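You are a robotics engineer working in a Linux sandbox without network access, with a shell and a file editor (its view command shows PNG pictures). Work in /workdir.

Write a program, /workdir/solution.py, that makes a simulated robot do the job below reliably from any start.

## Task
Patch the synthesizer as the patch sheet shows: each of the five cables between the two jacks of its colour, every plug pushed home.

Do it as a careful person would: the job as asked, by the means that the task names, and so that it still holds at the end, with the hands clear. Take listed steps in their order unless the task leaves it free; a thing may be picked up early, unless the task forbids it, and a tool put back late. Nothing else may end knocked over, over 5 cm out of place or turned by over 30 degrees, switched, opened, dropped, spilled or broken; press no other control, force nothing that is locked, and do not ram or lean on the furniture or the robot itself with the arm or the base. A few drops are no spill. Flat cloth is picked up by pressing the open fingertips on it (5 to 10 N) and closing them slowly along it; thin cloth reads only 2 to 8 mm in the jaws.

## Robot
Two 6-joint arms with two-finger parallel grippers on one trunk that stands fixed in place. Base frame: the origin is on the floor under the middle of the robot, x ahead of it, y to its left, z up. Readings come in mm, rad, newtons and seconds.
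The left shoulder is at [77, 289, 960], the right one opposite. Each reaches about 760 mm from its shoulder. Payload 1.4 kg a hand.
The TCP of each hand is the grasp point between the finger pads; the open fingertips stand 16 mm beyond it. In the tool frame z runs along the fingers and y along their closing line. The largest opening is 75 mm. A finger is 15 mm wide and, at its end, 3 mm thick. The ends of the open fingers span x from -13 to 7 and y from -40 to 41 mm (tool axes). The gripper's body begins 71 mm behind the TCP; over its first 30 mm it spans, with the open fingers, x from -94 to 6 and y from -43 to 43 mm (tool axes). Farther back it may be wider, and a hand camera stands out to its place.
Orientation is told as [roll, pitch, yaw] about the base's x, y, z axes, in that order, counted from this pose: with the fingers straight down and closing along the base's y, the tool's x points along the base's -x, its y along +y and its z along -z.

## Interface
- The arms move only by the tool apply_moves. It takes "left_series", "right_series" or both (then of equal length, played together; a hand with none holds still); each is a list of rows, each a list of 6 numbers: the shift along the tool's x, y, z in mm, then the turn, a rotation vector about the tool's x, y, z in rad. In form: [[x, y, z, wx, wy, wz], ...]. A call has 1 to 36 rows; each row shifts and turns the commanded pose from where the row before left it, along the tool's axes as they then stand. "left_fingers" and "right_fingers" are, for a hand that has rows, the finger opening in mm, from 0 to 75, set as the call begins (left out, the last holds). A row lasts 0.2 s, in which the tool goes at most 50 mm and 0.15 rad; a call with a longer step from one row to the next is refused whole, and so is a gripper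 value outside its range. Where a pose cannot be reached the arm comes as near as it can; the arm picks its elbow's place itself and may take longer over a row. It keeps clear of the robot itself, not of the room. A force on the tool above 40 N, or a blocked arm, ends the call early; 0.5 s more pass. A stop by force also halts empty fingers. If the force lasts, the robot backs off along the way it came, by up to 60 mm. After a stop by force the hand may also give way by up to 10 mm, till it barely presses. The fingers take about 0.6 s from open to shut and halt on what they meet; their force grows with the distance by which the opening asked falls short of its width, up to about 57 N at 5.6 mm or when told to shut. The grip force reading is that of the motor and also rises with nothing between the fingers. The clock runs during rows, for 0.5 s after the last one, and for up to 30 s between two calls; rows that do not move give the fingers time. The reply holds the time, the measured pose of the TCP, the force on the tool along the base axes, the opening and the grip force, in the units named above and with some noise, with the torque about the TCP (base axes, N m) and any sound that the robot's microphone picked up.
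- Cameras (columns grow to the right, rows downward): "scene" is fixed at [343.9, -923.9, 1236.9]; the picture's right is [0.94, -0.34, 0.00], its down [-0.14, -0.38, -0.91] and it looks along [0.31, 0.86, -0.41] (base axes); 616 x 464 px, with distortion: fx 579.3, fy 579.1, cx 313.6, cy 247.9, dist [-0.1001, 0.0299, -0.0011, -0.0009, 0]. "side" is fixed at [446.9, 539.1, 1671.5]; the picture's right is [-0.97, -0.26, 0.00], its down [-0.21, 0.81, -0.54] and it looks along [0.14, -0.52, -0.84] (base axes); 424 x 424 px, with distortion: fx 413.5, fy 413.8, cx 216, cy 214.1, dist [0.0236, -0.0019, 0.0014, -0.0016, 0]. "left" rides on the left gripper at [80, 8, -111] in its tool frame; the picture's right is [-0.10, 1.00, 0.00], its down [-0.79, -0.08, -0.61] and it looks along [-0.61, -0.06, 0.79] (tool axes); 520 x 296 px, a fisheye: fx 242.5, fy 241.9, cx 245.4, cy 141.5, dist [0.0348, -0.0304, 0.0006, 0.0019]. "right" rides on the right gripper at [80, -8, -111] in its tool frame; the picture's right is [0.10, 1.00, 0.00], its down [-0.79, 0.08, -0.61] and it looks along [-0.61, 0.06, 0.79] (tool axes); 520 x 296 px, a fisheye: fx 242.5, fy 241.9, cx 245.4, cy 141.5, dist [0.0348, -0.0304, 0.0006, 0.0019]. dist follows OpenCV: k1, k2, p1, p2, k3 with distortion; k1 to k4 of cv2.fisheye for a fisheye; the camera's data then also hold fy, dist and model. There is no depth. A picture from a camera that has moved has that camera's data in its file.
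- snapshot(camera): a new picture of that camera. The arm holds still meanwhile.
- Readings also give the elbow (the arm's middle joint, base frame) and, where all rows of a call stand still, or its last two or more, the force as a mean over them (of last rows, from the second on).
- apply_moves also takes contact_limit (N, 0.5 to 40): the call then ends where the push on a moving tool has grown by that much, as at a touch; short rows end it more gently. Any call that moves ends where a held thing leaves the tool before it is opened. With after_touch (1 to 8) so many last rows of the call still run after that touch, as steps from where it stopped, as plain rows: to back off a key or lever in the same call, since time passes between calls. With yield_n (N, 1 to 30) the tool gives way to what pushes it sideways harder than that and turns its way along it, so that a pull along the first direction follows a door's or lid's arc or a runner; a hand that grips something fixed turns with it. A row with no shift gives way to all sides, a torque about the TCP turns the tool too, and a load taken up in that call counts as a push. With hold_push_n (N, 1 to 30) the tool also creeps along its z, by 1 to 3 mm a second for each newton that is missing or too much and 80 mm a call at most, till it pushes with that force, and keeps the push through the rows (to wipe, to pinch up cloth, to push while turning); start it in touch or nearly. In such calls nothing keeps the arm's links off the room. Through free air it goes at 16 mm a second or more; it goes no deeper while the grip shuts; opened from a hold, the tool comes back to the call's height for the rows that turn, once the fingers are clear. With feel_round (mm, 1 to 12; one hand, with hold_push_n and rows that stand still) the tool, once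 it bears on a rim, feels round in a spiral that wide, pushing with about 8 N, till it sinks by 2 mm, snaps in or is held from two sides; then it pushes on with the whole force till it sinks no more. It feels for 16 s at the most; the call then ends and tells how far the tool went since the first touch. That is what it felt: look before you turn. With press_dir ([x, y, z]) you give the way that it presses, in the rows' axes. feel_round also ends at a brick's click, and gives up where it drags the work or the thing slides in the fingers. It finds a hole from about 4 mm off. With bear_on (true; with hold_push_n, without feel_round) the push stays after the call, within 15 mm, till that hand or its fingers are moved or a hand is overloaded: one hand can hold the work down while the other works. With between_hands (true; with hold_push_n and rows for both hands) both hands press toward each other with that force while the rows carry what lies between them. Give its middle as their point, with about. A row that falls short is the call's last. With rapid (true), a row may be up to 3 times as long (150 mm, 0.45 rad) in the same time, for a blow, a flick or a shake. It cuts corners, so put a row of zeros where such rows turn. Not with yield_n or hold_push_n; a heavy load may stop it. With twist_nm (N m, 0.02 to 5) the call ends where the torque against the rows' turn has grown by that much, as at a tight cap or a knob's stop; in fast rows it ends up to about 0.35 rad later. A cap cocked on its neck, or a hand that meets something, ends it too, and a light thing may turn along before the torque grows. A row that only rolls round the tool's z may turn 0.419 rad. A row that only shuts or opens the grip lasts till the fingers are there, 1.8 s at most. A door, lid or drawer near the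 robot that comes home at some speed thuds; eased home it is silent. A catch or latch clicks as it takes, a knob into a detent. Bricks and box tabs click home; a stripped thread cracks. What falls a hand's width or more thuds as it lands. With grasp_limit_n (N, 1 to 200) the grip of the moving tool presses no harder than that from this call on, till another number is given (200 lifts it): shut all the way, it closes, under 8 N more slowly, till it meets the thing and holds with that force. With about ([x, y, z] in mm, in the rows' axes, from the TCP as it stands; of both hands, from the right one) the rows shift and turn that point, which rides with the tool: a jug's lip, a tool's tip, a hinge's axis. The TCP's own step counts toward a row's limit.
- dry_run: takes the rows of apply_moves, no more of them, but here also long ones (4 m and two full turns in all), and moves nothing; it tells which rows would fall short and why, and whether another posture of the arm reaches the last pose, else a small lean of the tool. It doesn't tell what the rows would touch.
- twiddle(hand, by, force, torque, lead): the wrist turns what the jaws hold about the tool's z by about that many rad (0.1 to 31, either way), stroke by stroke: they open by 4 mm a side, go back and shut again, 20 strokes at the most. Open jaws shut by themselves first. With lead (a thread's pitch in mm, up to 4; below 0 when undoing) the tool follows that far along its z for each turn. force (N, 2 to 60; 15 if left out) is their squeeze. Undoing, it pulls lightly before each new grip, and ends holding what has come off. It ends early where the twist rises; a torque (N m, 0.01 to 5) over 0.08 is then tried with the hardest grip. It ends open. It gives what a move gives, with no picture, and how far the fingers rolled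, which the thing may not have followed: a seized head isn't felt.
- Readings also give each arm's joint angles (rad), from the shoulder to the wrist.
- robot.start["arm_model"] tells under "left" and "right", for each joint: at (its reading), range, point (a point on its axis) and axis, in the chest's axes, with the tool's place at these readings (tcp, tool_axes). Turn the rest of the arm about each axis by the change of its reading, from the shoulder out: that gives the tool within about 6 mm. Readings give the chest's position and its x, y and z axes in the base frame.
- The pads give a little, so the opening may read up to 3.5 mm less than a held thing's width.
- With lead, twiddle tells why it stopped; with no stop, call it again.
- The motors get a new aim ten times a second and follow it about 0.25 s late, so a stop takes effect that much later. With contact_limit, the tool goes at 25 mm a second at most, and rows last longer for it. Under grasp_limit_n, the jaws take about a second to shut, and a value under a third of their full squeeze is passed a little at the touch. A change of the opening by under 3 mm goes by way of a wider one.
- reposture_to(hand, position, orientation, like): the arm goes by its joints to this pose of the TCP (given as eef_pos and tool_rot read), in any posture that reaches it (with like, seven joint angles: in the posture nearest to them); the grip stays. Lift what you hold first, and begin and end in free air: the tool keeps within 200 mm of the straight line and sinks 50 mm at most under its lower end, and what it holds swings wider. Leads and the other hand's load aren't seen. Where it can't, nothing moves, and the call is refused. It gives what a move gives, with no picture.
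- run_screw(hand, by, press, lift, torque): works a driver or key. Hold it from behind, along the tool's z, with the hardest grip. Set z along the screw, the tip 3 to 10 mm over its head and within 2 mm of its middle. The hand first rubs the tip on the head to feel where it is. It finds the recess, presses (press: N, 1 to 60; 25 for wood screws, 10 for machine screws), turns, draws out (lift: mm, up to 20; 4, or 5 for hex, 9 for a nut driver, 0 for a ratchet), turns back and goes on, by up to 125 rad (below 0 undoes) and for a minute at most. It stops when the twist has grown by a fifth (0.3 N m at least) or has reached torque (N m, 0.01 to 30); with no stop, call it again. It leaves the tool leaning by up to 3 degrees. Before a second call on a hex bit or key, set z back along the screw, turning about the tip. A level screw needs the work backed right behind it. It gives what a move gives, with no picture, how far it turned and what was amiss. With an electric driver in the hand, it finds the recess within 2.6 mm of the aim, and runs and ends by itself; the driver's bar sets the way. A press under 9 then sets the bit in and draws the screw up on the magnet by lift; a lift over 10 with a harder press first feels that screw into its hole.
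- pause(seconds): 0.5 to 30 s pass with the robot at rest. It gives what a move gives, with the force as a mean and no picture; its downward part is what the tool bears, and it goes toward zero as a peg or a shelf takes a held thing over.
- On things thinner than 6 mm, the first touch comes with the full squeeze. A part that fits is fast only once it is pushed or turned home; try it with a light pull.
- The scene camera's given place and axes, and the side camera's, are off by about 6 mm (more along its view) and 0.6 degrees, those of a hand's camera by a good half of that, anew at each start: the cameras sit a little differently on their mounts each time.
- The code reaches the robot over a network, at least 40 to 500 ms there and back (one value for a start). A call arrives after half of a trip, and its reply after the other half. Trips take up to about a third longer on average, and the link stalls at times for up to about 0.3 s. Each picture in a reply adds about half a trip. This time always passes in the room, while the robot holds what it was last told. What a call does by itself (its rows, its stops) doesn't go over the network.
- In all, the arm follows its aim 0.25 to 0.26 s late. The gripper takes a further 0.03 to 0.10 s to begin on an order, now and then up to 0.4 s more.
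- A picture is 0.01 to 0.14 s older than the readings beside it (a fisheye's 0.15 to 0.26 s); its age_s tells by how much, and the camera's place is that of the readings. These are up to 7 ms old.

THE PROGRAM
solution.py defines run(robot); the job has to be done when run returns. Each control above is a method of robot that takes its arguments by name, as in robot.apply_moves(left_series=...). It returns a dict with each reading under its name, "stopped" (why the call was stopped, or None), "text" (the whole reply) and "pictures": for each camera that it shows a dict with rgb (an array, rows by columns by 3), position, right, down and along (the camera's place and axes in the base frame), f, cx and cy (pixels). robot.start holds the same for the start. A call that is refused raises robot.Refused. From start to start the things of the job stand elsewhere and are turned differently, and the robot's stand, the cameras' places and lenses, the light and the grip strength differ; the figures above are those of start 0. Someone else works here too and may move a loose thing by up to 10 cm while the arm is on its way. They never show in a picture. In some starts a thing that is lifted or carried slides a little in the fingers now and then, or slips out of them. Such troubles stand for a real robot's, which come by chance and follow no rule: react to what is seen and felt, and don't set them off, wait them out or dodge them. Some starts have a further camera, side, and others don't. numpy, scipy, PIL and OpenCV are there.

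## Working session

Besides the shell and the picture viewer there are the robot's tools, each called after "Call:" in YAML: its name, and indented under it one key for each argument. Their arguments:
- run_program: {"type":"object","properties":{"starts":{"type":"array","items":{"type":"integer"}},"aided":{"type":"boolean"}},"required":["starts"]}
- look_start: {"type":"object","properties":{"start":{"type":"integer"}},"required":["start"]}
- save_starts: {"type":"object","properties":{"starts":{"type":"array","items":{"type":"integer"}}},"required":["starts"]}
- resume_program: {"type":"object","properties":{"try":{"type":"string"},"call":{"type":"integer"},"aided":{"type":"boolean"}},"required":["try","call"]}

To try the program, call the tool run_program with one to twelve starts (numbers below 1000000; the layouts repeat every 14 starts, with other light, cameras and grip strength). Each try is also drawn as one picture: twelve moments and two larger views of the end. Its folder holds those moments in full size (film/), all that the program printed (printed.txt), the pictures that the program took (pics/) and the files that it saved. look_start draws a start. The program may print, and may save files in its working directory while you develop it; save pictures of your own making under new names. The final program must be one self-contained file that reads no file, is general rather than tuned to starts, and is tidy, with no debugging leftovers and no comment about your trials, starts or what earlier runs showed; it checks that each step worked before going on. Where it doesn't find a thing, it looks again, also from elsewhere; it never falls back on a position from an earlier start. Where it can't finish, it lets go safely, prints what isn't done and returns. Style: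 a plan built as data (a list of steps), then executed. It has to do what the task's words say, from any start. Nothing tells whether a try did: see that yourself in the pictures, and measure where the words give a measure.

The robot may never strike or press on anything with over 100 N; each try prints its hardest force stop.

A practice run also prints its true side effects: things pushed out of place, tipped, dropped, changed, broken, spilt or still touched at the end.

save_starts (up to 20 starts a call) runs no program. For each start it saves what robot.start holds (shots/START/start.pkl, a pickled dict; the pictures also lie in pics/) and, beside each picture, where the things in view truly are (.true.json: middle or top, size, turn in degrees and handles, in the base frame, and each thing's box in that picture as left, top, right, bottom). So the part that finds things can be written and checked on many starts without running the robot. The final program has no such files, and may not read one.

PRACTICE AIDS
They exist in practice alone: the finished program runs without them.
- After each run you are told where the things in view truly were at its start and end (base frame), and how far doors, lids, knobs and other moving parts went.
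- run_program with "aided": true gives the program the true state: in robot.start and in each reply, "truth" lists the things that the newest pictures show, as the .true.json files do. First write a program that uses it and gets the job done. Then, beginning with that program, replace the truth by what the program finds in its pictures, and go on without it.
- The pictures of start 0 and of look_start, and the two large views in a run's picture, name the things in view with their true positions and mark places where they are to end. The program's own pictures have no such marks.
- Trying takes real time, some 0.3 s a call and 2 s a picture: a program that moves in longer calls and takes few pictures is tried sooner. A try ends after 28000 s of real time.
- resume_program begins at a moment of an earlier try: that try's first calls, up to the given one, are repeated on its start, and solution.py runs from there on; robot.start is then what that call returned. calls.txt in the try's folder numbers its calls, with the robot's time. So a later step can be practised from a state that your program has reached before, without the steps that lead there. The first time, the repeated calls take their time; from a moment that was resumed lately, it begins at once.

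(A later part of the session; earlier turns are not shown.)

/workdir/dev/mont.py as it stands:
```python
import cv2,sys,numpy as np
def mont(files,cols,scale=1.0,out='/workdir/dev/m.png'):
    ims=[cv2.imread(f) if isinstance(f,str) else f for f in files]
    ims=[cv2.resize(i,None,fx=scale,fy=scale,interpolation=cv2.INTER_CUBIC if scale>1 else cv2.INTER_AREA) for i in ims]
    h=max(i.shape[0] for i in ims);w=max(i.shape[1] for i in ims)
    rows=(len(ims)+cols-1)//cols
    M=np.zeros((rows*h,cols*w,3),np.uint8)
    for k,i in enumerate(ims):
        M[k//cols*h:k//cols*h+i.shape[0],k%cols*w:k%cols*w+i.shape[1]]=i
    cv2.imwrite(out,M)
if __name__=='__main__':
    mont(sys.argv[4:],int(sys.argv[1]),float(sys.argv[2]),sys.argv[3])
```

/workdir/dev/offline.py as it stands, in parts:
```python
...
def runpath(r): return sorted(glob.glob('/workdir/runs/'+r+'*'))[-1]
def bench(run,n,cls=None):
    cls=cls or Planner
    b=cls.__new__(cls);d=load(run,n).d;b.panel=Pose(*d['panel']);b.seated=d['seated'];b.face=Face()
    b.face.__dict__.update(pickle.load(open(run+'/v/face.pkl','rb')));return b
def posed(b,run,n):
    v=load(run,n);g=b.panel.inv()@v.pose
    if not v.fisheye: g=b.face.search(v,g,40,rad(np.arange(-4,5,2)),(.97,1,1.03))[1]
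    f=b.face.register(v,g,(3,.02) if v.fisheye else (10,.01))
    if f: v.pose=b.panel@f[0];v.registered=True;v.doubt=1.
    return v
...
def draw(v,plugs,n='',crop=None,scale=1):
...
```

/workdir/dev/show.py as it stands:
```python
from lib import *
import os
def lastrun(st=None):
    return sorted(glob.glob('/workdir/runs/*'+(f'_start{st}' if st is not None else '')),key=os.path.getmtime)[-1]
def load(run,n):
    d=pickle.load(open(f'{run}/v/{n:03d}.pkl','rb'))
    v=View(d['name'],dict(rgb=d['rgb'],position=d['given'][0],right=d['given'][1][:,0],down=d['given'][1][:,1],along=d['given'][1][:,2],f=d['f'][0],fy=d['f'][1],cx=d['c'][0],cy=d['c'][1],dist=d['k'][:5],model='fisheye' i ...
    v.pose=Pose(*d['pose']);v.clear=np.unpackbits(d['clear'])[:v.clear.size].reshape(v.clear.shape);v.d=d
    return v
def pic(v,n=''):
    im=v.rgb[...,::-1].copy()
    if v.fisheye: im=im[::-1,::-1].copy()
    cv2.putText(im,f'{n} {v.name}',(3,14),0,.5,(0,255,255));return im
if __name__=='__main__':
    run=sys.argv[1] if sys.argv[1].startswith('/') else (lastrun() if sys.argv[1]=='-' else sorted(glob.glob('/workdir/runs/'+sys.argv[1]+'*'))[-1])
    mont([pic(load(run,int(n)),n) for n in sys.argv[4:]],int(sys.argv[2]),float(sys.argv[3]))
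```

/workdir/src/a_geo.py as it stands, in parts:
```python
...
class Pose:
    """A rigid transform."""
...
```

View /workdir/dev/m.png

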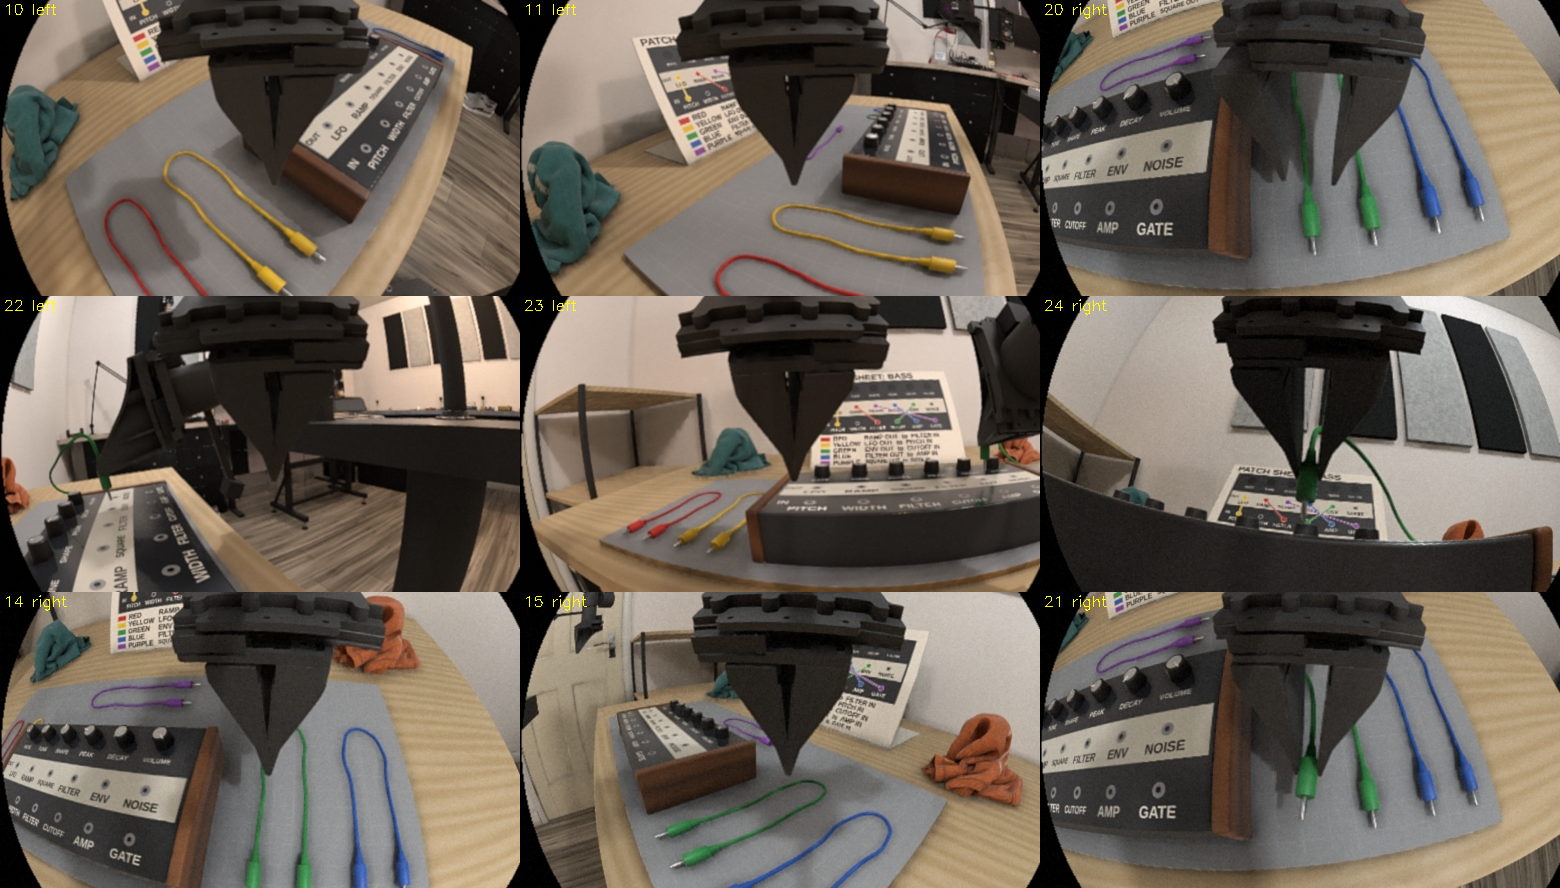

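```bash
cd /workdir/runs/011_start2; sed -n 620,1126p log.txt | grep -v '^\[pic' | grep -v '^  \(left\|right\) t=' | grep -v '^    [a-z]* at' | cut -c1-200; cat /workdir/dev/offline.py /workdir/dev/lib.py /workdir/dev/crop.py; grep -B7 '^hold' log.txt | grep 'pic\|hold' | cut -c1-30 | tr '\n' ' '
```

```text
hold [29.6  0.2 20.5] was [29.   0.  18.9] lean 78.0 side 1.0 evidence 0.88 views 2 sd [0.8 1.  0.5]
   INHAND tip [32.7 -2.7 21.6] model [29.6  0.2 20.5] lean 76.9 ERR [ 0.2 -3.  -3.3]
enter [0. 0. 0.] tip [2.7 0.5 1.4]
enter [-2.2 -0.   0. ] tip [ 0.6  1.9 -1.5]
enter [2.2 0.  0. ] tip [3.6 0.4 1. ]
enter [-0.   2.2  0. ] tip [ 1.4  2.2 -3.4]
enter [ 0.  -2.2  0. ] tip [ 1.5  1.  -2.8]
look left (25, array([-0.1,  0.2, -0.3, -0.1,  0. , -0.2]))
look left (35, array([ 1.2,  2.9, -0.8, -0.2,  0. , -0.2]))
hold [29.8  0.1 18.2] was [29.6  0.2 20.5] lean 81.1 side 0.8 evidence 0.73 views 2 sd [0.7 1.  0.5]
   INHAND tip [32.8 -3.9 20.1] model [29.8  0.1 18.2] lean 79.5 ERR [ 1.2 -3.8 -3.4]
enter [0. 0. 0.] tip [ 3.1 -0.6  2.4]
enter [-2.2 -0.   0. ] tip [ 1.7 -0.4  2.5]
enter [2.2 0.  0. ] tip [ 4.1 -1.2  2.5]
enter [-0.   2.2  0. ] tip [3.  1.2 2.7]
enter [ 0.  -2.2  0. ] tip [ 2.6 -2.8  2.7]
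TROUBLE the plug sits too badly in the hand to reach its jack
CHECKPOINT 368 4
========= a purple plug into IN jack 6
look right (26, array([-0.8, -1.2, -0.1, -0.2, -0.1, -0.1]))
look left (18, array([-1.3,  0.1,  0.9,  0.3,  0.3,  0.1]))
LYING purple ['[162.6 -76.3 -45.2] head 94 rise 2 ev 1.7', '[206.8 -76.1 -45.8] head 92 rise 0 ev 1.6'] TRUE ['[165.  -78.  -45.5] head 90 rise 0', '[208.  -78.  -45.5] head 90 rise 0']
grasp right lean -90 roll -25 skew 0 bite 2.7 direct False cost 12.8 room 7.4 open 28.0
grasp right lean 130 roll -30 skew -12 bite 1.3 direct False cost 14.7 room 17.0 open 28.0
refit by [-1.  -0.3  1.4] turn -4 evidence 0.85 [0.7 1.  0.  1. ]
TROUBLE the plug's body is not in the jaws (they read 0.0 mm)
========= a purple plug into IN jack 6
look right (24, array([-0.8, -1.5, -0.2, -0.2, -0.1, -0.1]))
look left (17, array([-1.4, -0.7,  1.1,  0.2, -0.1, -0. ]))
LYING purple ['[206.8 -76.3 -45.8] head 93 rise 1 ev 1.6', '[167.6 -76.3 -45.7] head 94 rise -1 ev 1.4'] TRUE ['[168.9 -78.  -45.5] head 94 rise 0', '[208.  -78.  -45.5] head 90 rise 0']
grasp right lean 130 roll -30 skew -12 bite 1.4 direct False cost 14.7 room 16.5 open 28.0
grasp right lean 140 roll -10 skew -24 bite 4.4 direct False cost 13.4 room 10.0 open 28.0
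refit by [ 0.2  4.3 -1.1] turn -2 evidence 0.39 [1.  0.9 0.  0.7]
   INHAND tip [19.1 -0.2 -2.4] model [18.3  0.  -3.7] lean 136.1 ERR [ 0.5  0.2 -1.4]
stage cost 4.4 at [ -45.  -330.   -45.5] heading 45
look right (31, array([-0.3, -0.5, -0.3,  0.3, -0. , -0.1]))
look right (24, array([-0.4,  1.6, -1.9,  0.2, -0.1, -0. ]))
LYING purple ['[ -44.8 -333.3  -43.4] head 50 rise 9 ev 1.8', '[  44.8 -342.   -45.2] head 58 rise -1 ev 1.6'] TRUE ['[ -45.8 -334.5  -44.2] head 51 rise 10', '[  45.1 -344.3  -45.5] head 57 rise 0']
grasp right lean 60 roll 0 skew 0 bite 6.0 direct True cost 1.2 room 29.6 open 28.0
grasp right lean 65 roll 0 skew 24 bite 6.0 direct True cost 3.1 room 17.2 open 28.0
refit by [-1.9 -1.3  1.4] turn -1 evidence 0.96 [1. 1. 0. 1.]
   INHAND tip [27.3 -2.4 28.9] model [26.2  0.  27.1] lean 62.2 ERR [ 0.8 -2.8 -1.4]
mouth turn -5.765850155015277e-17 1.172570144114323
look left (21, array([ 0.6,  2.1, -0.6, -0.1, -0.2,  0.2]))
look left (31, array([ 1.4,  2.8,  1. ,  0.1, -0. , -0. ]))
hold [21.3 -2.2 31.5] was [26.2  0.  27.1] lean 43.7 side 1.2 evidence 0.21 views 2 sd [1.2 1.  0.6]
   INHAND tip [28.1 -1.9 29. ] model [21.3 -2.2 31.5] lean 63.2 ERR [-5.6  0.2 -4.5]
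TROUBLE the plug does not show in the hand
CHECKPOINT 433 5
========= a purple plug into OUT jack 3
look right (28, array([-0.6,  0. , -1.2,  0.2, -0.1, -0.3]))
look right (39, array([-1.1, -0.2,  0.7,  0.1, -0.1,  0.1]))
LYING purple ['[  33.4 -314.7  -43.3] head 89 rise 8 ev 1.9', '[ -50.  -123.7   25.9] head -137 rise 81 ev 1.3'] TRUE ['[ -49.6 -123.    23.5] head 6 rise 78', '[  33.8 -317.   -43.1] head 95 rise 11'
grasp right lean 60 roll 0 skew 0 bite 6.0 direct True cost 1.6 room 13.5 open 28.0
grasp right lean 60 roll -180 skew 0 bite 6.0 direct True cost 1.3 room 41.1 open 28.0
refit by [4.9 6.2 0.4] turn 4 evidence 0.71 [1.  0.9 0.  0.9]
   INHAND tip [35.3  3.6 14.8] model [26.2  0.  27.1] lean 82.0 ERR [-12.4  -8.1  -5.2]
mouth turn -5.765850155015277e-17 1.3279940210846588
TROUBLE the right arm finds no free way
========= a purple plug into OUT jack 3
look right (36, array([-0.6,  0.9, -0.6,  0.1, -0.2,  0. ]))
look right (18, array([-0.4,  1.1, -1.1,  0.1, -0.3,  0. ]))
LYING purple ['[  30.6 -314.1  -43.3] head 85 rise 9 ev 1.7'] TRUE ['[ -95.4 -161.8  -35.6] head 23 rise 72', '[  31.3 -316.   -44.3] head 82 rise 7']
grasp right lean 65 roll 0 skew 0 bite 6.0 direct True cost 1.6 room 17.2 open 28.0
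refit by [-0.8 -1.7  1.7] turn -2 evidence 0.93 [1. 1. 0. 1.]
   INHAND tip [30.2 -0.7 26.1] model [27.4  0.  24.5] lean 69.4 ERR [ 0.4 -3.2 -0.9]
mouth turn -5.765850155015277e-17 1.359224197990946
look left (18, array([-1.7, -7.5,  0.5, -0.2,  0.6,  0.3]))
look left (20, array([-1.8, -3.6, -1.5, -0.4,  0. , -0.2]))
hold [28.6  0.8 24.6] was [27.4  0.  24.5] lean 70.6 side -0.4 evidence 1.19 views 2 sd [0.5 0.9 0.6]
   INHAND tip [29.9  0.6 26.1] model [28.6  0.8 24.6] lean 68.5 ERR [ 0.8 -0.2 -1.8]
enter [0. 0. 0.] tip [ 2.3 -1.4 -0. ]
enter [-2.2 -0.   0. ] tip [-1.6  0.9 -5.1]
push 5 tip [-2.1  0.5 -6.6] [1.3 0.4 4.5] 
push 8 tip [-2.6  0.2 -9.4] [ 1.2 -0.3  7.5] 
push 11 tip [ -3.8   0.  -13.6] [3.  1.6 7.5] 
   TEXT ['heard: snap']
push 14 tip [ -3.7  -0.  -17.4] [-0.5  0.1 15.2] heard: snap
look left (22, array([-2. , -3.1, -2.7, -0.3,  0.2, -0.1]))
gap ('OUT', 2) 2.7 evidence 0.42 of 1
   TRUE gap 0.0 tilt 1
look left (21, array([ 0.6,  3.2,  0.2,  0. , -0.2, -0.2]))
gap ('OUT', 2) 1.8 evidence 0.73 of 2
   TRUE gap 0.0 tilt 1
CHECKPOINT 483 6
========= a yellow plug into OUT jack 1
look left (26, array([-0.3, -5.3,  0.7, -0.1, -0.1, -0. ]))
look left (21, array([-1.1, -3.3, -1.4, -0.3,  0.2,  0. ]))
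LYING yellow ['[-50.1 261.1 -45.3] head 0 rise -2 ev 1.5', '[-49.9 217.5 -45. ] head 0 rise -2 ev 1.4'] TRUE ['[-52.  262.  -45.5] head -0 rise 0', '[-52.  218.  -45.5] head -0 rise 0']
grasp left lean 75 roll -5 skew 0 bite 5.2 direct True cost 2.8 room 28.6 open 28.0
grasp left lean 75 roll -5 skew 12 bite 5.5 direct True cost 3.6 room 13.3 open 28.0
refit by [13.5  0.4 -0.6] turn 2 evidence -1.00 [1.  0.3 0.1 1. ]
TROUBLE the plug is no longer where it was seen
   TEXT ['left hand out of reach, approached as far as the arm can: row 12 (row 12: joint 4 at its end (1 is at the shoulder); short by 12.0 mm and 0.0 rad)']
========= a yellow plug into OUT jack 1
look left (21, array([-0.7, -3.3,  1.4,  0. , -0.2, -0. ]))
look left (32, array([-1.4,  0.2, -1.9, -0.3,  0.1, -0.2]))
LYING yellow ['[-50.2 261.4 -45.5] head 0 rise -2 ev 1.6', '[-49.3 217.6 -45.2] head 0 rise -2 ev 1.5'] TRUE ['[-52.  262.  -45.5] head -0 rise 0', '[-52.  218.  -45.5] head -0 rise 0']
grasp left lean 75 roll 0 skew 12 bite 5.7 direct True cost 3.1 room 30.4 open 28.0
grasp left lean 75 roll -5 skew 12 bite 5.3 direct True cost 3.7 room 13.5 open 28.0
refit by [10.1  2.7  1.4] turn -1 evidence 0.86 [1. 1. 0. 1.]
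   INHAND tip [40.7 -9.1 20.6] model [29.   0.  18.9] lean 78.4 ERR [ -9.8 -11.2   1.4]
mouth turn -5.765850155015277e-17 1.558828489139895
look right (23, array([ 1. , -2.9,  0.2, -0.8, -0.4, -0.1]))
look right (28, array([ 0.5, -1.6, -1.8, -0.1, -0.1, -0.1]))
hold [35.6 -3.6 26.8] was [29.   0.  18.9] lean 77.9 side 3.6 evidence 1.77 views 2 sd [0.8 0.9 0.6]
   INHAND tip [36.4 -2.5 26. ] model [35.6 -3.6 26.8] lean 79.6 ERR [-1.   1.1 -0.5]
enter [0. 0. 0.] tip [-0.9  0.9 -6.9]
push 5 tip [-2.9 -0.3 -8.7] [ 4.4 -0.8  1.9] 
push 8 tip [ -3.5  -0.5 -11.8] [ 4.2 -0.4  5.3] 
push 11 tip [ -5.    0.2 -15.6] [ 2.5 -0.2  8.5] 
   TEXT ['heard: snap']
push 14 tip [ -7.5   1.1 -22.5] [ 3.9 -0.2 11.2] heard: snap
look right (27, array([ 0.2, -1.1, -2. , -0.1, -0.1, -0. ]))
gap ('OUT', 0) 2.1 evidence 0.92 of 1
   TRUE gap 0.0 tilt 0
CHECKPOINT 521 7
========= a yellow plug into IN jack 1
look left (11, array([ 0.9, -3.4,  1.8, -0.2,  0.1, -0.2]))
look left (19, array([-1.2, -2.9, -1.2, -0.3,  0.1, -0. ]))
LYING yellow ['[-49.2 258.7 -45.6] head -28 rise -1 ev 1.6'] TRUE ['[-51.2 260.1 -45.5] head -27 rise 0', '[ -0.  120.   12.5] head 0 rise 90']
grasp left lean 75 roll -5 skew 24 bite 5.0 direct True cost 4.6 room 29.6 open 28.0
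refit by [13.3  4.4  0.8] turn 7 evidence 0.12 [1.  0.8 0.1 1. ]
   TEXT ['stops so far: 1, the hardest at 86 N', 'stopped in row 9 (left hand): the force on the tool passed its limit at 86 N (the readings are from after the stop); the commanded pose is now the mea
TROUBLE the left arm was stopped: stopped in row 9 (left hand): the force on the tool passed its limit at 86 N (the readings are from after the stop); the commanded pose is now the measured one
   TEXT ['left hand out of reach, approached as far as the arm can: row 1 (row 1: joint 3 at its end (1 is at the shoulder); short by 32.0 mm and 0.035 rad)', 'stops so far: 1, the hardest at 86 N']
   TEXT ['left hand out of reach, approached as far as the arm can: row 1 (row 1: joint 3 at its end (1 is at the shoulder); short by 34.0 mm and 0.035 rad)', 'stops so far: 2, the hardest at 86 N', '
========= a yellow plug into IN jack 1
   TEXT ['left hand out of reach, approached as far as the arm can: row 1 (row 1: joint 3, 4 at its end (1 is at the shoulder); short by 11.0 mm and 0.07 rad)', 'stops so far: 3, the hardest at 86 N',
TROUBLE the left arm was stopped: stopped in row 2 (left hand): the arm was blocked; the commanded pose is now the measured one
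   TEXT ['left hand out of reach, approached as far as the arm can: row 1 (row 1: joint 3, 4 at its end (1 is at the shoulder); short by 35.0 mm and 0.035 rad)', 'stops so far: 4, the hardest at 86 N'
   TEXT ['left hand out of reach, approached as far as the arm can: row 1 (row 1: joint 3, 4 at its end (1 is at the shoulder); short by 35.0 mm and 0.035 rad)', 'stops so far: 5, the hardest at 86 N'
CHECKPOINT 535 8
========= a red plug into OUT jack 2
   TEXT ['stops so far: 5, the hardest at 86 N']
look left None
   TEXT ['stops so far: 6, the hardest at 86 N', 'stopped in row 7 (left hand): the arm was blocked; the commanded pose is now the measured one']
TROUBLE the left arm was stopped: stopped in row 7 (left hand): the arm was blocked; the commanded pose is now the measured one
   TEXT ['stops so far: 6, the hardest at 86 N']
========= a red plug into OUT jack 2
   TEXT ['stops so far: 6, the hardest at 86 N']
look left None
   TEXT ['stops so far: 6, the hardest at 86 N']
look left None
LYING red ['[-25.2 315.4 -45.4] head -2 rise -0 ev 1.7', '[-24.4 359.1 -45. ] head -2 rise -0 ev 1.7'] TRUE ['[-52.5 357.2 -45.5] head -0 rise 0', '[-51.9 312.2 -45.5] head -0 rise 0']
grasp left lean 75 roll -5 skew 24 bite 5.3 direct True cost 4.4 room 30.5 open 28.0
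grasp left lean 75 roll 5 skew -24 bite 5.7 direct True cost 4.1 room 30.3 open 28.0
   TEXT ['stops so far: 6, the hardest at 86 N']
refit by [ 7.   0.4 -4.8] turn 9 evidence -1.00 [1.  0.  0.  0.6]
TROUBLE the plug is no longer where it was seen
   TEXT ['left hand out of reach, approached as far as the arm can: row 9 (row 9: joint 4 at its end (1 is at the shoulder); short by 18.0 mm and 0.017 rad)', 'stops so far: 6, the hardest at 86 N']
   TEXT ['stops so far: 6, the hardest at 86 N']
CHECKPOINT 547 9
========= a red plug into IN jack 3
   TEXT ['stops so far: 6, the hardest at 86 N']
look left None
   TEXT ['stops so far: 6, the hardest at 86 N']
look left (30, array([-17.6,  -3.6,   3.9,  -0. ,   0.7,   1.3]))
LYING red [] TRUE ['[-52.5 357.2 -45.5] head -0 rise 0', '[-51.9 312.2 -45.5] head -0 rise 0']
   TEXT ['stops so far: 6, the hardest at 86 N']
look left None
   TEXT ['stops so far: 6, the hardest at 86 N']
   TEXT ['stops so far: 6, the hardest at 86 N']
look right None
   TEXT ['stops so far: 6, the hardest at 86 N']
   TEXT ['stops so far: 6, the hardest at 86 N']
look left None
LYING red ['[-23.6 311.5 -45.9] head -3 rise -1 ev 2.2', '[-34.7 312.3 -46.8] head -2 rise -0 ev 1.3'] TRUE ['[-52.5 357.2 -45.5] head -0 rise 0', '[-51.9 312.2 -45.5] head -0 rise 0']
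grasp left lean 75 roll -10 skew 24 bite 4.0 direct True cost 5.5 room 27.3 open 28.0
grasp left lean 75 roll -5 skew 12 bite 3.9 direct True cost 4.7 room 30.4 open 28.0
   TEXT ['stops so far: 6, the hardest at 86 N']
refit by [6.6 6.2 1.7] turn 1 evidence 0.91 [1. 1. 0. 1.]
   TEXT ['stops so far: 6, the hardest at 86 N']
   TEXT ['stops so far: 6, the hardest at 86 N']
   TEXT ['stops so far: 6, the hardest at 86 N']
   TEXT ['stops so far: 6, the hardest at 86 N']
mouth turn -5.765850155015277e-17 1.7264234979458997
   TEXT ['stops so far: 6, the hardest at 86 N']
   TEXT ['stops so far: 6, the hardest at 86 N']
   TEXT ['stops so far: 6, the hardest at 86 N']
look right (21, array([-5.5, -2.3,  0.6, -0.4, -0.6,  1.4]))
   TEXT ['stops so far: 6, the hardest at 86 N']
look right (28, array([-8.4, -6.1, -1. ,  0.2, -0.1,  1.6]))
hold [37.5  2.  10.9] was [29.   0.  18.9] lean 80.5 side 0.9 evidence 1.94 views 2 sd [0.7 0.9 0.5]
   INHAND tip [37.7  2.  10.4] model [37.5  2.  10.9] lean 81.2 ERR [-0.5  0.1 -0.1]
   TEXT ['stops so far: 6, the hardest at 86 N']
   TEXT ['stops so far: 6, the hardest at 86 N']
   TEXT ['stops so far: 6, the hardest at 86 N']
enter [0. 0. 0.] tip [ 1.   1.4 -2.5]
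   TEXT ['stops so far: 6, the hardest at 86 N']
enter [-2.2 -0.   0. ] tip [-0.9  3.8 -2.3]
   TEXT ['stops so far: 6, the hardest at 86 N']
enter [2.2 0.  0. ] tip [ 2.3  1.3 -2.2]
   TEXT ['stops so far: 6, the hardest at 86 N']
enter [-0.   2.2  0. ] tip [ 0.7  3.8 -2.1]
   TEXT ['stops so far: 6, the hardest at 86 N']
enter [ 0.  -2.2  0. ] tip [ 0.8  0.3 -2.5]
   TEXT ['stops so far: 6, the hardest at 86 N']
   TEXT ['stops so far: 6, the hardest at 86 N']
   TEXT ['stops so far: 6, the hardest at 86 N']
look right (22, array([-4.5, -1.2,  0.8, -0.3, -0.6,  1.3]))
   TEXT ['the left forearm leant on something, up to 7 N', 'stops so far: 6, the hardest at 86 N']
   TEXT ['the left forearm leant on something, up to 40 N', 'hardest press of base, trunk or arm so far: 39 N', 'stops so far: 7, the hardest at 86 N', 'stopped in row 6 (right hand): the force on the
TROUBLE the right arm was stopped: stopped in row 6 (right hand): the force on the tool passed its limit at 47 N (the readings are from after the stop) (hand on the other arm); the commanded pose is n
   TEXT ['the left forearm leant on something, up to 8 N', 'hardest press of base, trunk or arm so far: 39 N', 'stops so far: 7, the hardest at 86 N']
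   TEXT ['the left forearm leant on something, up to 6 N', 'hardest press of base, trunk or arm so far: 39 N', 'stops so far: 7, the hardest at 86 N']
   TEXT ['the left forearm leant on something, up to 6 N', 'hardest press of base, trunk or arm so far: 39 N', 'stops so far: 7, the hardest at 86 N']
   TEXT ['right hand out of reach, approached as far as the arm can: row 1 (row 1: the arm would meet the other arm; short by 4.0 mm and 0.0 rad)', 'hardest press of base, trunk or arm so far: 39 N', 
   TEXT ['right hand out of reach, approached as far as the arm can: row 1 (row 1: the arm would meet the other arm; short by 32.0 mm and 0.052 rad)', 'hardest press of base, trunk or arm so far: 39 N
========= a red plug into IN jack 3
   TEXT ['right hand out of reach, approached as far as the arm can: row 1 (row 1: the arm would meet the other arm; short by 34.0 mm and 0.052 rad)', 'hardest press of base, trunk or arm so far: 39 N
TROUBLE the right arm was stopped: out of reach
   TEXT ['right hand out of reach, approached as far as the arm can: row 1 (row 1: the arm would meet the other arm; short by 35.0 mm and 0.052 rad)', 'hardest press of base, trunk or arm so far: 39 N
   TEXT ['right hand out of reach, approached as far as the arm can: row 1 (row 1: the arm would meet the other arm; short by 34.0 mm and 0.052 rad)', 'hardest press of base, trunk or arm so far: 39 N
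   TEXT ['right hand out of reach, approached as far as the arm can: row 1 (row 1: the arm would meet the other arm; short by 34.0 mm and 0.052 rad)', 'hardest press of base, trunk or arm so far: 39 N
   TEXT ['right hand out of reach, approached as far as the arm can: row 1 (row 1: the arm would meet the other arm; short by 34.0 mm and 0.052 rad)', 'hardest press of base, trunk or arm so far: 39 N
cpu 93.77816103100001
from show import *
import lib
lib.log=print
def runpath(r): return sorted(glob.glob('/workdir/runs/'+r+'*'))[-1]
def bench(run,n,cls=None):
    cls=cls or Planner
    b=cls.__new__(cls);d=load(run,n).d;b.panel=Pose(*d['panel']);b.seated=d['seated'];b.face=Face()
    b.face.__dict__.update(pickle.load(open(run+'/v/face.pkl','rb')));return b
def posed(b,run,n):
    v=load(run,n);g=b.panel.inv()@v.pose
    if not v.fisheye: g=b.face.search(v,g,40,rad(np.arange(-4,5,2)),(.97,1,1.03))[1]
    f=b.face.register(v,g,(3,.02) if v.fisheye else (10,.01))
    if f: v.pose=b.panel@f[0];v.registered=True;v.doubt=1.
    return v
def tplugs(v,colour,P=(526,-5,794)):
    return [(np.array(t['centre'])-P,t['yaw'],t['tilt']) for t in v.d['truth'] or [] if t['name']==colour+' patch plug']
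def draw(v,plugs,n='',crop=None,scale=1):
    im=cv2.resize((255*(v.rgb[...,::-1]/255.)**.75).astype(np.uint8),None,fx=scale,fy=scale,interpolation=cv2.INTER_CUBIC)
    uv=(np.stack(np.meshgrid(np.arange(im.shape[1]),np.arange(im.shape[0])),-1)+.5)/scale-.5
    for p in plugs:
        c=v.project(p.middle);m=norm(uv-c)<45*v.f[0]/norm(p.middle-v.pose.p)*1.2
        if not m.any(): continue
        o=np.zeros(m.shape,np.uint8);o[m]=outside_plug(v.pose.p,v.rays(uv[m]),p.middle[None],p.back[None],SECTIONS+((0,PIN,PIN_RADIUS),))[0]<0
        im[(cv2.dilate(o,np.ones((3,3)))>o)]=(255,255,0)
    if crop is not None:
        c=(v.project(crop[0])*scale).astype(int);h=crop[1];im=np.pad(im,((h,h),(h,h),(0,0)));c=np.clip(c,0,np.array(im.shape[1::-1])-2*h);im=im[c[1]:c[1]+2*h,c[0]:c[0]+2*h]
    im=im[::-1,::-1].copy() if v.fisheye else im.copy()
    cv2.putText(im,f'{n}',(3,14),0,.5,(0,255,255));return im
import glob,pickle,time,sys,json
for _f in sorted(glob.glob('/workdir/src/[a-y]_*.py')): exec(compile(open(_f).read(),_f,'exec'))
from mont import mont
np.set_printoptions(precision=2,suppress=True,linewidth=170)
def toolpose(s,h): return Pose(s[h+'_eef_pos'],Rotation.from_euler('xyz',s[h+'_tool_rot']).as_matrix()@DOWN_POSE)
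import sys; sys.path.insert(0,'/workdir/dev')
from show import *
run=sorted(glob.glob('/workdir/runs/'+sys.argv[1]+'*'))[-1]
ims=[]
for n in map(int,sys.argv[3:]):
    v=load(run,n);P=Pose(*v.d['panel'])
    c=v.project(P@np.array([[x,y,z] for x in(-130,240) for y in(-330,330) for z in (-50,60)]))
    lo=np.maximum(c.min(0),0).astype(int);hi=np.minimum(c.max(0),v.size).astype(int)
    im=v.rgb[lo[1]:hi[1],lo[0]:hi[0],::-1];im=(255*(im/255.)**.75).astype(np.uint8)
    s=760/im.shape[0];im=cv2.resize(im,None,fx=s,fy=s,interpolation=cv2.INTER_CUBIC);cv2.putText(im,str(n),(3,20),0,.7,(0,255,255),2);ims.append(im)
mont(ims,int(sys.argv[2]),1)
[pic 22 left] [pic 23 left] [pic 24 right] hold [27.9  0.7 16. ] was [29. [pic 25 left] [pic 26 left] [pic 27 right] hold [28.4  0.4 13.6] was [27. [pic 33 left] [pic 34 left] [pic 35 right] hold [24.   1.5 26.6] was [26. [pic 36 left] [pic 37 left] [pic 38 right] hold [22.3  0.8 32.1] was [24. [pic 39 left] [pic 40 left] [pic 41 right] hold [21.7 -0.5 31.4] was [22. [pic 46 left] [pic 47 left] [pic 48 right] hold [26.9  1.3 18.7] was [28. [pic 54 left] [pic 55 left] [pic 56 right] hold [28.7  0.1 25.8] was [26. [pic 57 left] [pic 58 left] [pic 59 right] hold [29.1  0.5 25.2] was [28. [pic 60 left] [pic 61 left] [pic 62 right] hold [29.4  0.5 24.5] was [29. [pic 67 left] [pic 68 left] [pic 69 right] hold [25.3  0.5 19.9] was [29. [pic 74 left] [pic 75 left] [pic 76 right] hold [26.   0.4 23.1] was [27. [pic 83 left] [pic 84 left] [pic 85 right] hold [25.1  1.2 24.9] was [27. [pic 86 left] [pic 87 left] [pic 88 right] hold [27.3 -0.4 18.3] was [25. [pic 94 left] [pic 95 left] [pic 96 right] hold [29.6  0.2 20.5] was [29. [pic 97 left] [pic 98 left] [pic 99 right] hold [29.8  0.1 18.2] was [29. [pic 116 left] [pic 117 left] [pic 118 right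] hold [21.3 -2.2 31.5] was [26. [pic 127 left] [pic 128 left] [pic 129 right] hold [28.6  0.8 24.6] was [27. [pic 139 right] [pic 140 right] [pic 141 left] hold [35.6 -3.6 26.8] was [29. [pic 157 right] [pic 158 right] [pic 159 left] hold [37.5  2.  10.9] was [29. 
```

```bash
cd /workdir/runs/011_start2; awk '/a yellow plug into OUT jack 1/{p=1} /a red plug into OUT jack 2/{p=0} p' log.txt | grep -v '^    [a-z]* at' | cut -c1-330
```

```text
========= a yellow plug into OUT jack 1
  left t=1026.0 rows=16 at=[499.6 215.2 850.3] err=[ 0.2 -1.9 -0. ] F=[-0.1  0.1  0.8] w=0.0 {} None
[pic 132 left]
look left (26, array([-0.3, -5.3,  0.7, -0.1, -0.1, -0. ]))
  left t=1029.7 rows=12 at=[438.9 185.1 847.1] err=[-0.5 -2.  -3.3] F=[ 2.5 -0.8  0.7] w=0.0 {} None
[pic 133 left]
look left (21, array([-1.1, -3.3, -1.4, -0.3,  0.2,  0. ]))
LYING yellow ['[-50.1 261.1 -45.3] head 0 rise -2 ev 1.5', '[-49.9 217.5 -45. ] head 0 rise -2 ev 1.4'] TRUE ['[-52.  262.  -45.5] head -0 rise 0', '[-52.  218.  -45.5] head -0 rise 0']
grasp left lean 75 roll -5 skew 0 bite 5.2 direct True cost 2.8 room 28.6 open 28.0
grasp left lean 75 roll -5 skew 12 bite 5.5 direct True cost 3.6 room 13.3 open 28.0
  left t=1033.2 rows=10 at=[505.2 163.2 787.6] err=[29.5 -8.6 -6.8] F=[-6.2  1.1 -0.1] w=27.9 {'left_fingers': 28.0} None
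[pic 134 left]
refit by [13.5  0.4 -0.6] turn 2 evidence -1.00 [1.  0.3 0.1 1. ]
TROUBLE the plug is no longer where it was seen
   TEXT ['left hand out of reach, approached as far as the arm can: row 12 (row 12: joint 4 at its end (1 is at the shoulder); short by 12.0 mm and 0.0 rad)']
  left t=1036.3 rows=14 at=[ 338.3  459.7 1005.3] err=[18.3 -1.  25.1] F=[ 0.1  0.6 -2.3] w=27.9 {} None
========= a yellow plug into OUT jack 1
  left t=1039.9 rows=14 at=[477.4 207.7 854.2] err=[-22.2  -9.2   2.7] F=[-1.7  0.7 -0.7] w=0.0 {'left_fingers': 0.0} None
[pic 135 left]
look left (21, array([-0.7, -3.3,  1.4,  0. , -0.2, -0. ]))
  left t=1043.6 rows=12 at=[387.7 149.  896.9] err=[-21.4  -8.    5.4] F=[ 1.2 -0.7 -0.2] w=0.0 {} None
[pic 136 left]
look left (32, array([-1.4,  0.2, -1.9, -0.3,  0.1, -0.2]))
LYING yellow ['[-50.2 261.4 -45.5] head 0 rise -2 ev 1.6', '[-49.3 217.6 -45.2] head 0 rise -2 ev 1.5'] TRUE ['[-52.  262.  -45.5] head -0 rise 0', '[-52.  218.  -45.5] head -0 rise 0']
grasp left lean 75 roll 0 skew 12 bite 5.7 direct True cost 3.1 room 30.4 open 28.0
grasp left lean 75 roll -5 skew 12 bite 5.3 direct True cost 3.7 room 13.5 open 28.0
  left t=1047.2 rows=10 at=[455.2 159.3 799. ] err=[-23.8 -11.7   2.5] F=[-3.7  0.6  0.8] w=27.9 {'left_fingers': 28.0} None
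[pic 137 left]
refit by [10.1  2.7  1.4] turn -1 evidence 0.86 [1. 1. 0. 1.]
  left t=1049.3 rows=7 at=[490.4 168.7 762.8] err=[ 4.6 -2.1 -1.3] F=[-4.7  1.8  1.1] w=27.9 {} None
  left t=1051.1 rows=6 at=[481.9 171.7 754.4] err=[-4.7 -0.3  2.3] F=[ 5.8 -1.2  5. ] w=27.9 {} None
  left t=1052.9 rows=5 at=[481.1 172.1 753.6] err=[-5.6  0.1  1.5] F=[-2.9  0.8  1.3] w=10.5 {'left_fingers': 0.0} None
  left t=1054.7 rows=6 at=[504.5 169.8 790.6] err=[20.5 -3.9 -5.5] F=[-6.3  0.2 -1.3] w=10.5 {} None
[pic 138 left]
   INHAND tip [40.7 -9.1 20.6] model [29.   0.  18.9] lean 78.4 ERR [ -9.8 -11.2   1.4]
mouth turn -5.765850155015277e-17 1.558828489139895
  left t=1060.1 rows=22 at=[507.2  70.5 863.4] err=[-1.4  2.2 -0.1] F=[-0.4  0.3  1.3] w=10.5 {} None
  left t=1062.1 rows=7 at=[506.5  70.3 838.2] err=[-2.1  2.1 -1.3] F=[-1.1  0.9  2.1] w=10.5 {} None
  right t=1067.3 rows=23 at=[398.2 -82.7 850.1] err=[ 1.3 -3.1 -0.3] F=[-0.8  0.5  0.4] w=0.0 {'right_fingers': 0.0} None
[pic 139 right]
look right (23, array([ 1. , -2.9,  0.2, -0.8, -0.4, -0.1]))
  right t=1073.1 rows=22 at=[ 397.8 -111.8  850.1] err=[ 0.9 -2.1 -0.2] F=[-0.4 -0.4  0.2] w=0.0 {} None
[pic 140 right]
look right (28, array([ 0.5, -1.6, -1.8, -0.1, -0.1, -0.1]))
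[pic 141 left]
hold [35.6 -3.6 26.8] was [29.   0.  18.9] lean 77.9 side 3.6 evidence 1.77 views 2 sd [0.8 0.9 0.6]
   INHAND tip [36.4 -2.5 26. ] model [35.6 -3.6 26.8] lean 79.6 ERR [-1.   1.1 -0.5]
  left t=1076.1 rows=7 at=[498.6  70.4 834.5] err=[-2.   1.2 -0.6] F=[-0.4 -0.2  0.8] w=10.5 {} None
  left t=1078.1 rows=7 at=[499.9  70.3 834.2] err=[-2.5  2.1 -1.3] F=[0.4 0.5 0.6] w=10.5 {} None
  left t=1080.1 rows=7 at=[500.7  68.9 835.5] err=[-2.6  1.7 -0.5] F=[ 1.2 -0.5  0.7] w=10.5 {} None
  left t=1082.3 rows=8 at=[500.8  70.  824.4] err=[0.8 0.9 8.2] F=[1.  0.  2.6] w=10.5 {} None
enter [0. 0. 0.] tip [-0.9  0.9 -6.9]
  left t=1083.6 rows=4 at=[498.6  69.8 822.6] err=[ 5.8 -4.5 18.5] F=[ 4.4 -0.8  1.9] w=10.5 {} None
push 5 tip [-2.9 -0.3 -8.7] [ 4.4 -0.8  1.9] 
  left t=1085.0 rows=4 at=[498.3  69.5 819.5] err=[10.2 -8.  28. ] F=[ 4.2 -0.4  5.3] w=10.5 {} None
push 8 tip [ -3.5  -0.5 -11.8] [ 4.2 -0.4  5.3] 
  left t=1086.4 rows=4 at=[496.8  70.2 815.8] err=[ 13.8 -10.6  37.8] F=[ 2.5 -0.2  8.5] w=10.5 {} None
push 11 tip [ -5.    0.2 -15.6] [ 2.5 -0.2  8.5] 
   TEXT ['heard: snap']
  left t=1087.8 rows=4 at=[494.8  70.8 809. ] err=[ 17.6 -13.8  44.4] F=[ 3.9 -0.2 11.2] w=10.5 {} None
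push 14 tip [ -7.5   1.1 -22.5] [ 3.9 -0.2 11.2] heard: snap
  left t=1089.3 rows=5 at=[498.4  69.3 818. ] err=[-1.5 -0.7  0.6] F=[ 3.3 -0.4 -3.1] w=10.5 {} None
  left t=1091.1 rows=5 at=[498.2  70.3 817.3] err=[-1.7  0.3 -0.1] F=[ 1.1  0.3 -1.4] w=20.4 {'left_fingers': 20.0} None
  left t=1092.5 rows=4 at=[474.4  71.5 827.7] err=[-2.2  2.1 -1.4] F=[ 1.9 -0.3 -1.2] w=20.4 {} None
  left t=1093.8 rows=4 at=[459.2  73.6 887.4] err=[-0.5  2.   1. ] F=[ 1.2 -0.5 -1.7] w=20.4 {} None
[pic 142 right]
look right (27, array([ 0.2, -1.1, -2. , -0.1, -0.1, -0. ]))
gap ('OUT', 0) 2.1 evidence 0.92 of 1
   TRUE gap 0.0 tilt 0
CHECKPOINT 521 7
========= a yellow plug into IN jack 1
  right t=1098.1 rows=13 at=[ 323.4 -463.1  979.6] err=[ 3.4 -3.2 -0.8] F=[-2.   0.9 -1.3] w=0.0 {} None
  left t=1102.3 rows=18 at=[494.6 210.2 845.8] err=[-4.  1. -5.] F=[ 4.4 -1.  -0.1] w=0.0 {'left_fingers': 0.0} None
[pic 143 left]
look left (11, array([ 0.9, -3.4,  1.8, -0.2,  0.1, -0.2]))
  left t=1106.3 rows=13 at=[435.2 181.  849. ] err=[-3.4  1.8 -1.7] F=[ 2.8 -0.3 -0.1] w=0.0 {} None
[pic 144 left]
look left (19, array([-1.2, -2.9, -1.2, -0.3,  0.1, -0. ]))
LYING yellow ['[-49.2 258.7 -45.6] head -28 rise -1 ev 1.6'] TRUE ['[-51.2 260.1 -45.5] head -27 rise 0', '[ -0.  120.   12.5] head 0 rise 90']
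grasp left lean 75 roll -5 skew 24 bite 5.0 direct True cost 4.6 room 29.6 open 28.0
  left t=1109.9 rows=10 at=[485.9 210.6 793.2] err=[-2.   1.8 -1.6] F=[-5.   1.3  0.5] w=27.9 {'left_fingers': 28.0} None
[pic 145 left]
refit by [13.3  4.4  0.8] turn 7 evidence 0.12 [1.  0.8 0.1 1. ]
  left t=1112.3 rows=8 at=[445.2 214.7 761. ] err=[-4.2  1.6 -2.4] F=[ 3.8  0.2 -0.3] w=27.9 {} None
   TEXT ['stops so far: 1, the hardest at 86 N', 'stopped in row 9 (left hand): the force on the tool passed its limit at 86 N (the readings are from after the stop); the commanded pose is now the measured one']
  left t=1115.0 rows=12 at=[527.1 201.6 748.3] err=[45.6 -3.9  1.2] F=[-5.5  0.2  2. ] w=27.9 {} stopped in row 9 (left hand): the force on the tool passed its limit at 86 N (the readings are from after the stop); the commanded pose is now the measured one
TROUBLE the left arm was stopped: stopped in row 9 (left hand): the force on the tool passed its limit at 86 N (the readings are from after the stop); the commanded pose is now the measured one
   TEXT ['left hand out of reach, approached as far as the arm can: row 1 (row 1: joint 3 at its end (1 is at the shoulder); short by 32.0 mm and 0.035 rad)', 'stops so far: 1, the hardest at 86 N']
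  left t=1115.8 rows=14 at=[509.7 206.5 732.7] err=[ 196.3 -263.  -246.1] F=[31.8 -3.9  1. ] w=27.9 {} None
   TEXT ['left hand out of reach, approached as far as the arm can: row 1 (row 1: joint 3 at its end (1 is at the shoulder); short by 34.0 mm and 0.035 rad)', 'stops so far: 2, the hardest at 86 N', 'stopped in row 2 (left hand): the force on the tool passed its limit at 40 N (the readings are from after the stop); the commanded
  left t=1116.7 rows=14 at=[495.8 208.8 730.2] err=[ 182.5 -260.4 -249.5] F=[13.6 -1.  -1.9] w=27.9 {} stopped in row 2 (left hand): the force on the tool passed its limit at 40 N (the readings are from after the stop); the commanded pose is now the measured one
========= a yellow plug into IN jack 1
   TEXT ['left hand out of reach, approached as far as the arm can: row 1 (row 1: joint 3, 4 at its end (1 is at the shoulder); short by 11.0 mm and 0.07 rad)', 'stops so far: 3, the hardest at 86 N', 'stopped in row 2 (left hand): the arm was blocked; the commanded pose is now the measured one']
  left t=1118.8 rows=10 at=[494.1 208.9 738.7] err=[  -2.3    3.9 -114.9] F=[-4.2 -1.2 -0.4] w=0.0 {'left_fingers': 0.0} stopped in row 2 (left hand): the arm was blocked; the commanded pose is now the measured one
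TROUBLE the left arm was stopped: stopped in row 2 (left hand): the arm was blocked; the commanded pose is now the measured one
   TEXT ['left hand out of reach, approached as far as the arm can: row 1 (row 1: joint 3, 4 at its end (1 is at the shoulder); short by 35.0 mm and 0.035 rad)', 'stops so far: 4, the hardest at 86 N', 'stopped in row 2 (left hand): the arm was blocked; the commanded pose is now the measured one']
  left t=1120.1 rows=14 at=[488.9 209.9 736.7] err=[ 175.2 -259.3 -243.4] F=[-3.   0.7 -1.1] w=0.0 {} stopped in row 2 (left hand): the arm was blocked; the commanded pose is now the measured one
   TEXT ['left hand out of reach, approached as far as the arm can: row 1 (row 1: joint 3, 4 at its end (1 is at the shoulder); short by 35.0 mm and 0.035 rad)', 'stops so far: 5, the hardest at 86 N', 'stopped in row 2 (left hand): the arm was blocked; the commanded pose is now the measured one']
  left t=1121.4 rows=14 at=[491.5 209.8 737.5] err=[ 177.9 -259.4 -242.5] F=[-2.7  0.7 -1. ] w=0.0 {} stopped in row 2 (left hand): the arm was blocked; the commanded pose is now the measured one
CHECKPOINT 535 8
```

```bash
cd /workdir/dev; cat > t17.py <<'E'
from offline import *
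run=runpath('011');b=bench(run,34)
ims=[]
for ns,col in (((33,34,35),'green'),((54,55,56),'green'),((83,84,85),'blue'),((94,95,96),'blue'),((116,117,118),'purple')):
    for n in ns:
        v=posed(b,run,n);t=Pose(*v.d['arms']['right']['pose'])
        ims.append(draw(v,[],n,(t@[15,0,15],150),5 if v.name=='left' else 2.5))
mont(ims,6,.85)
E
python3 t17.py
```

```text
(no output)
```

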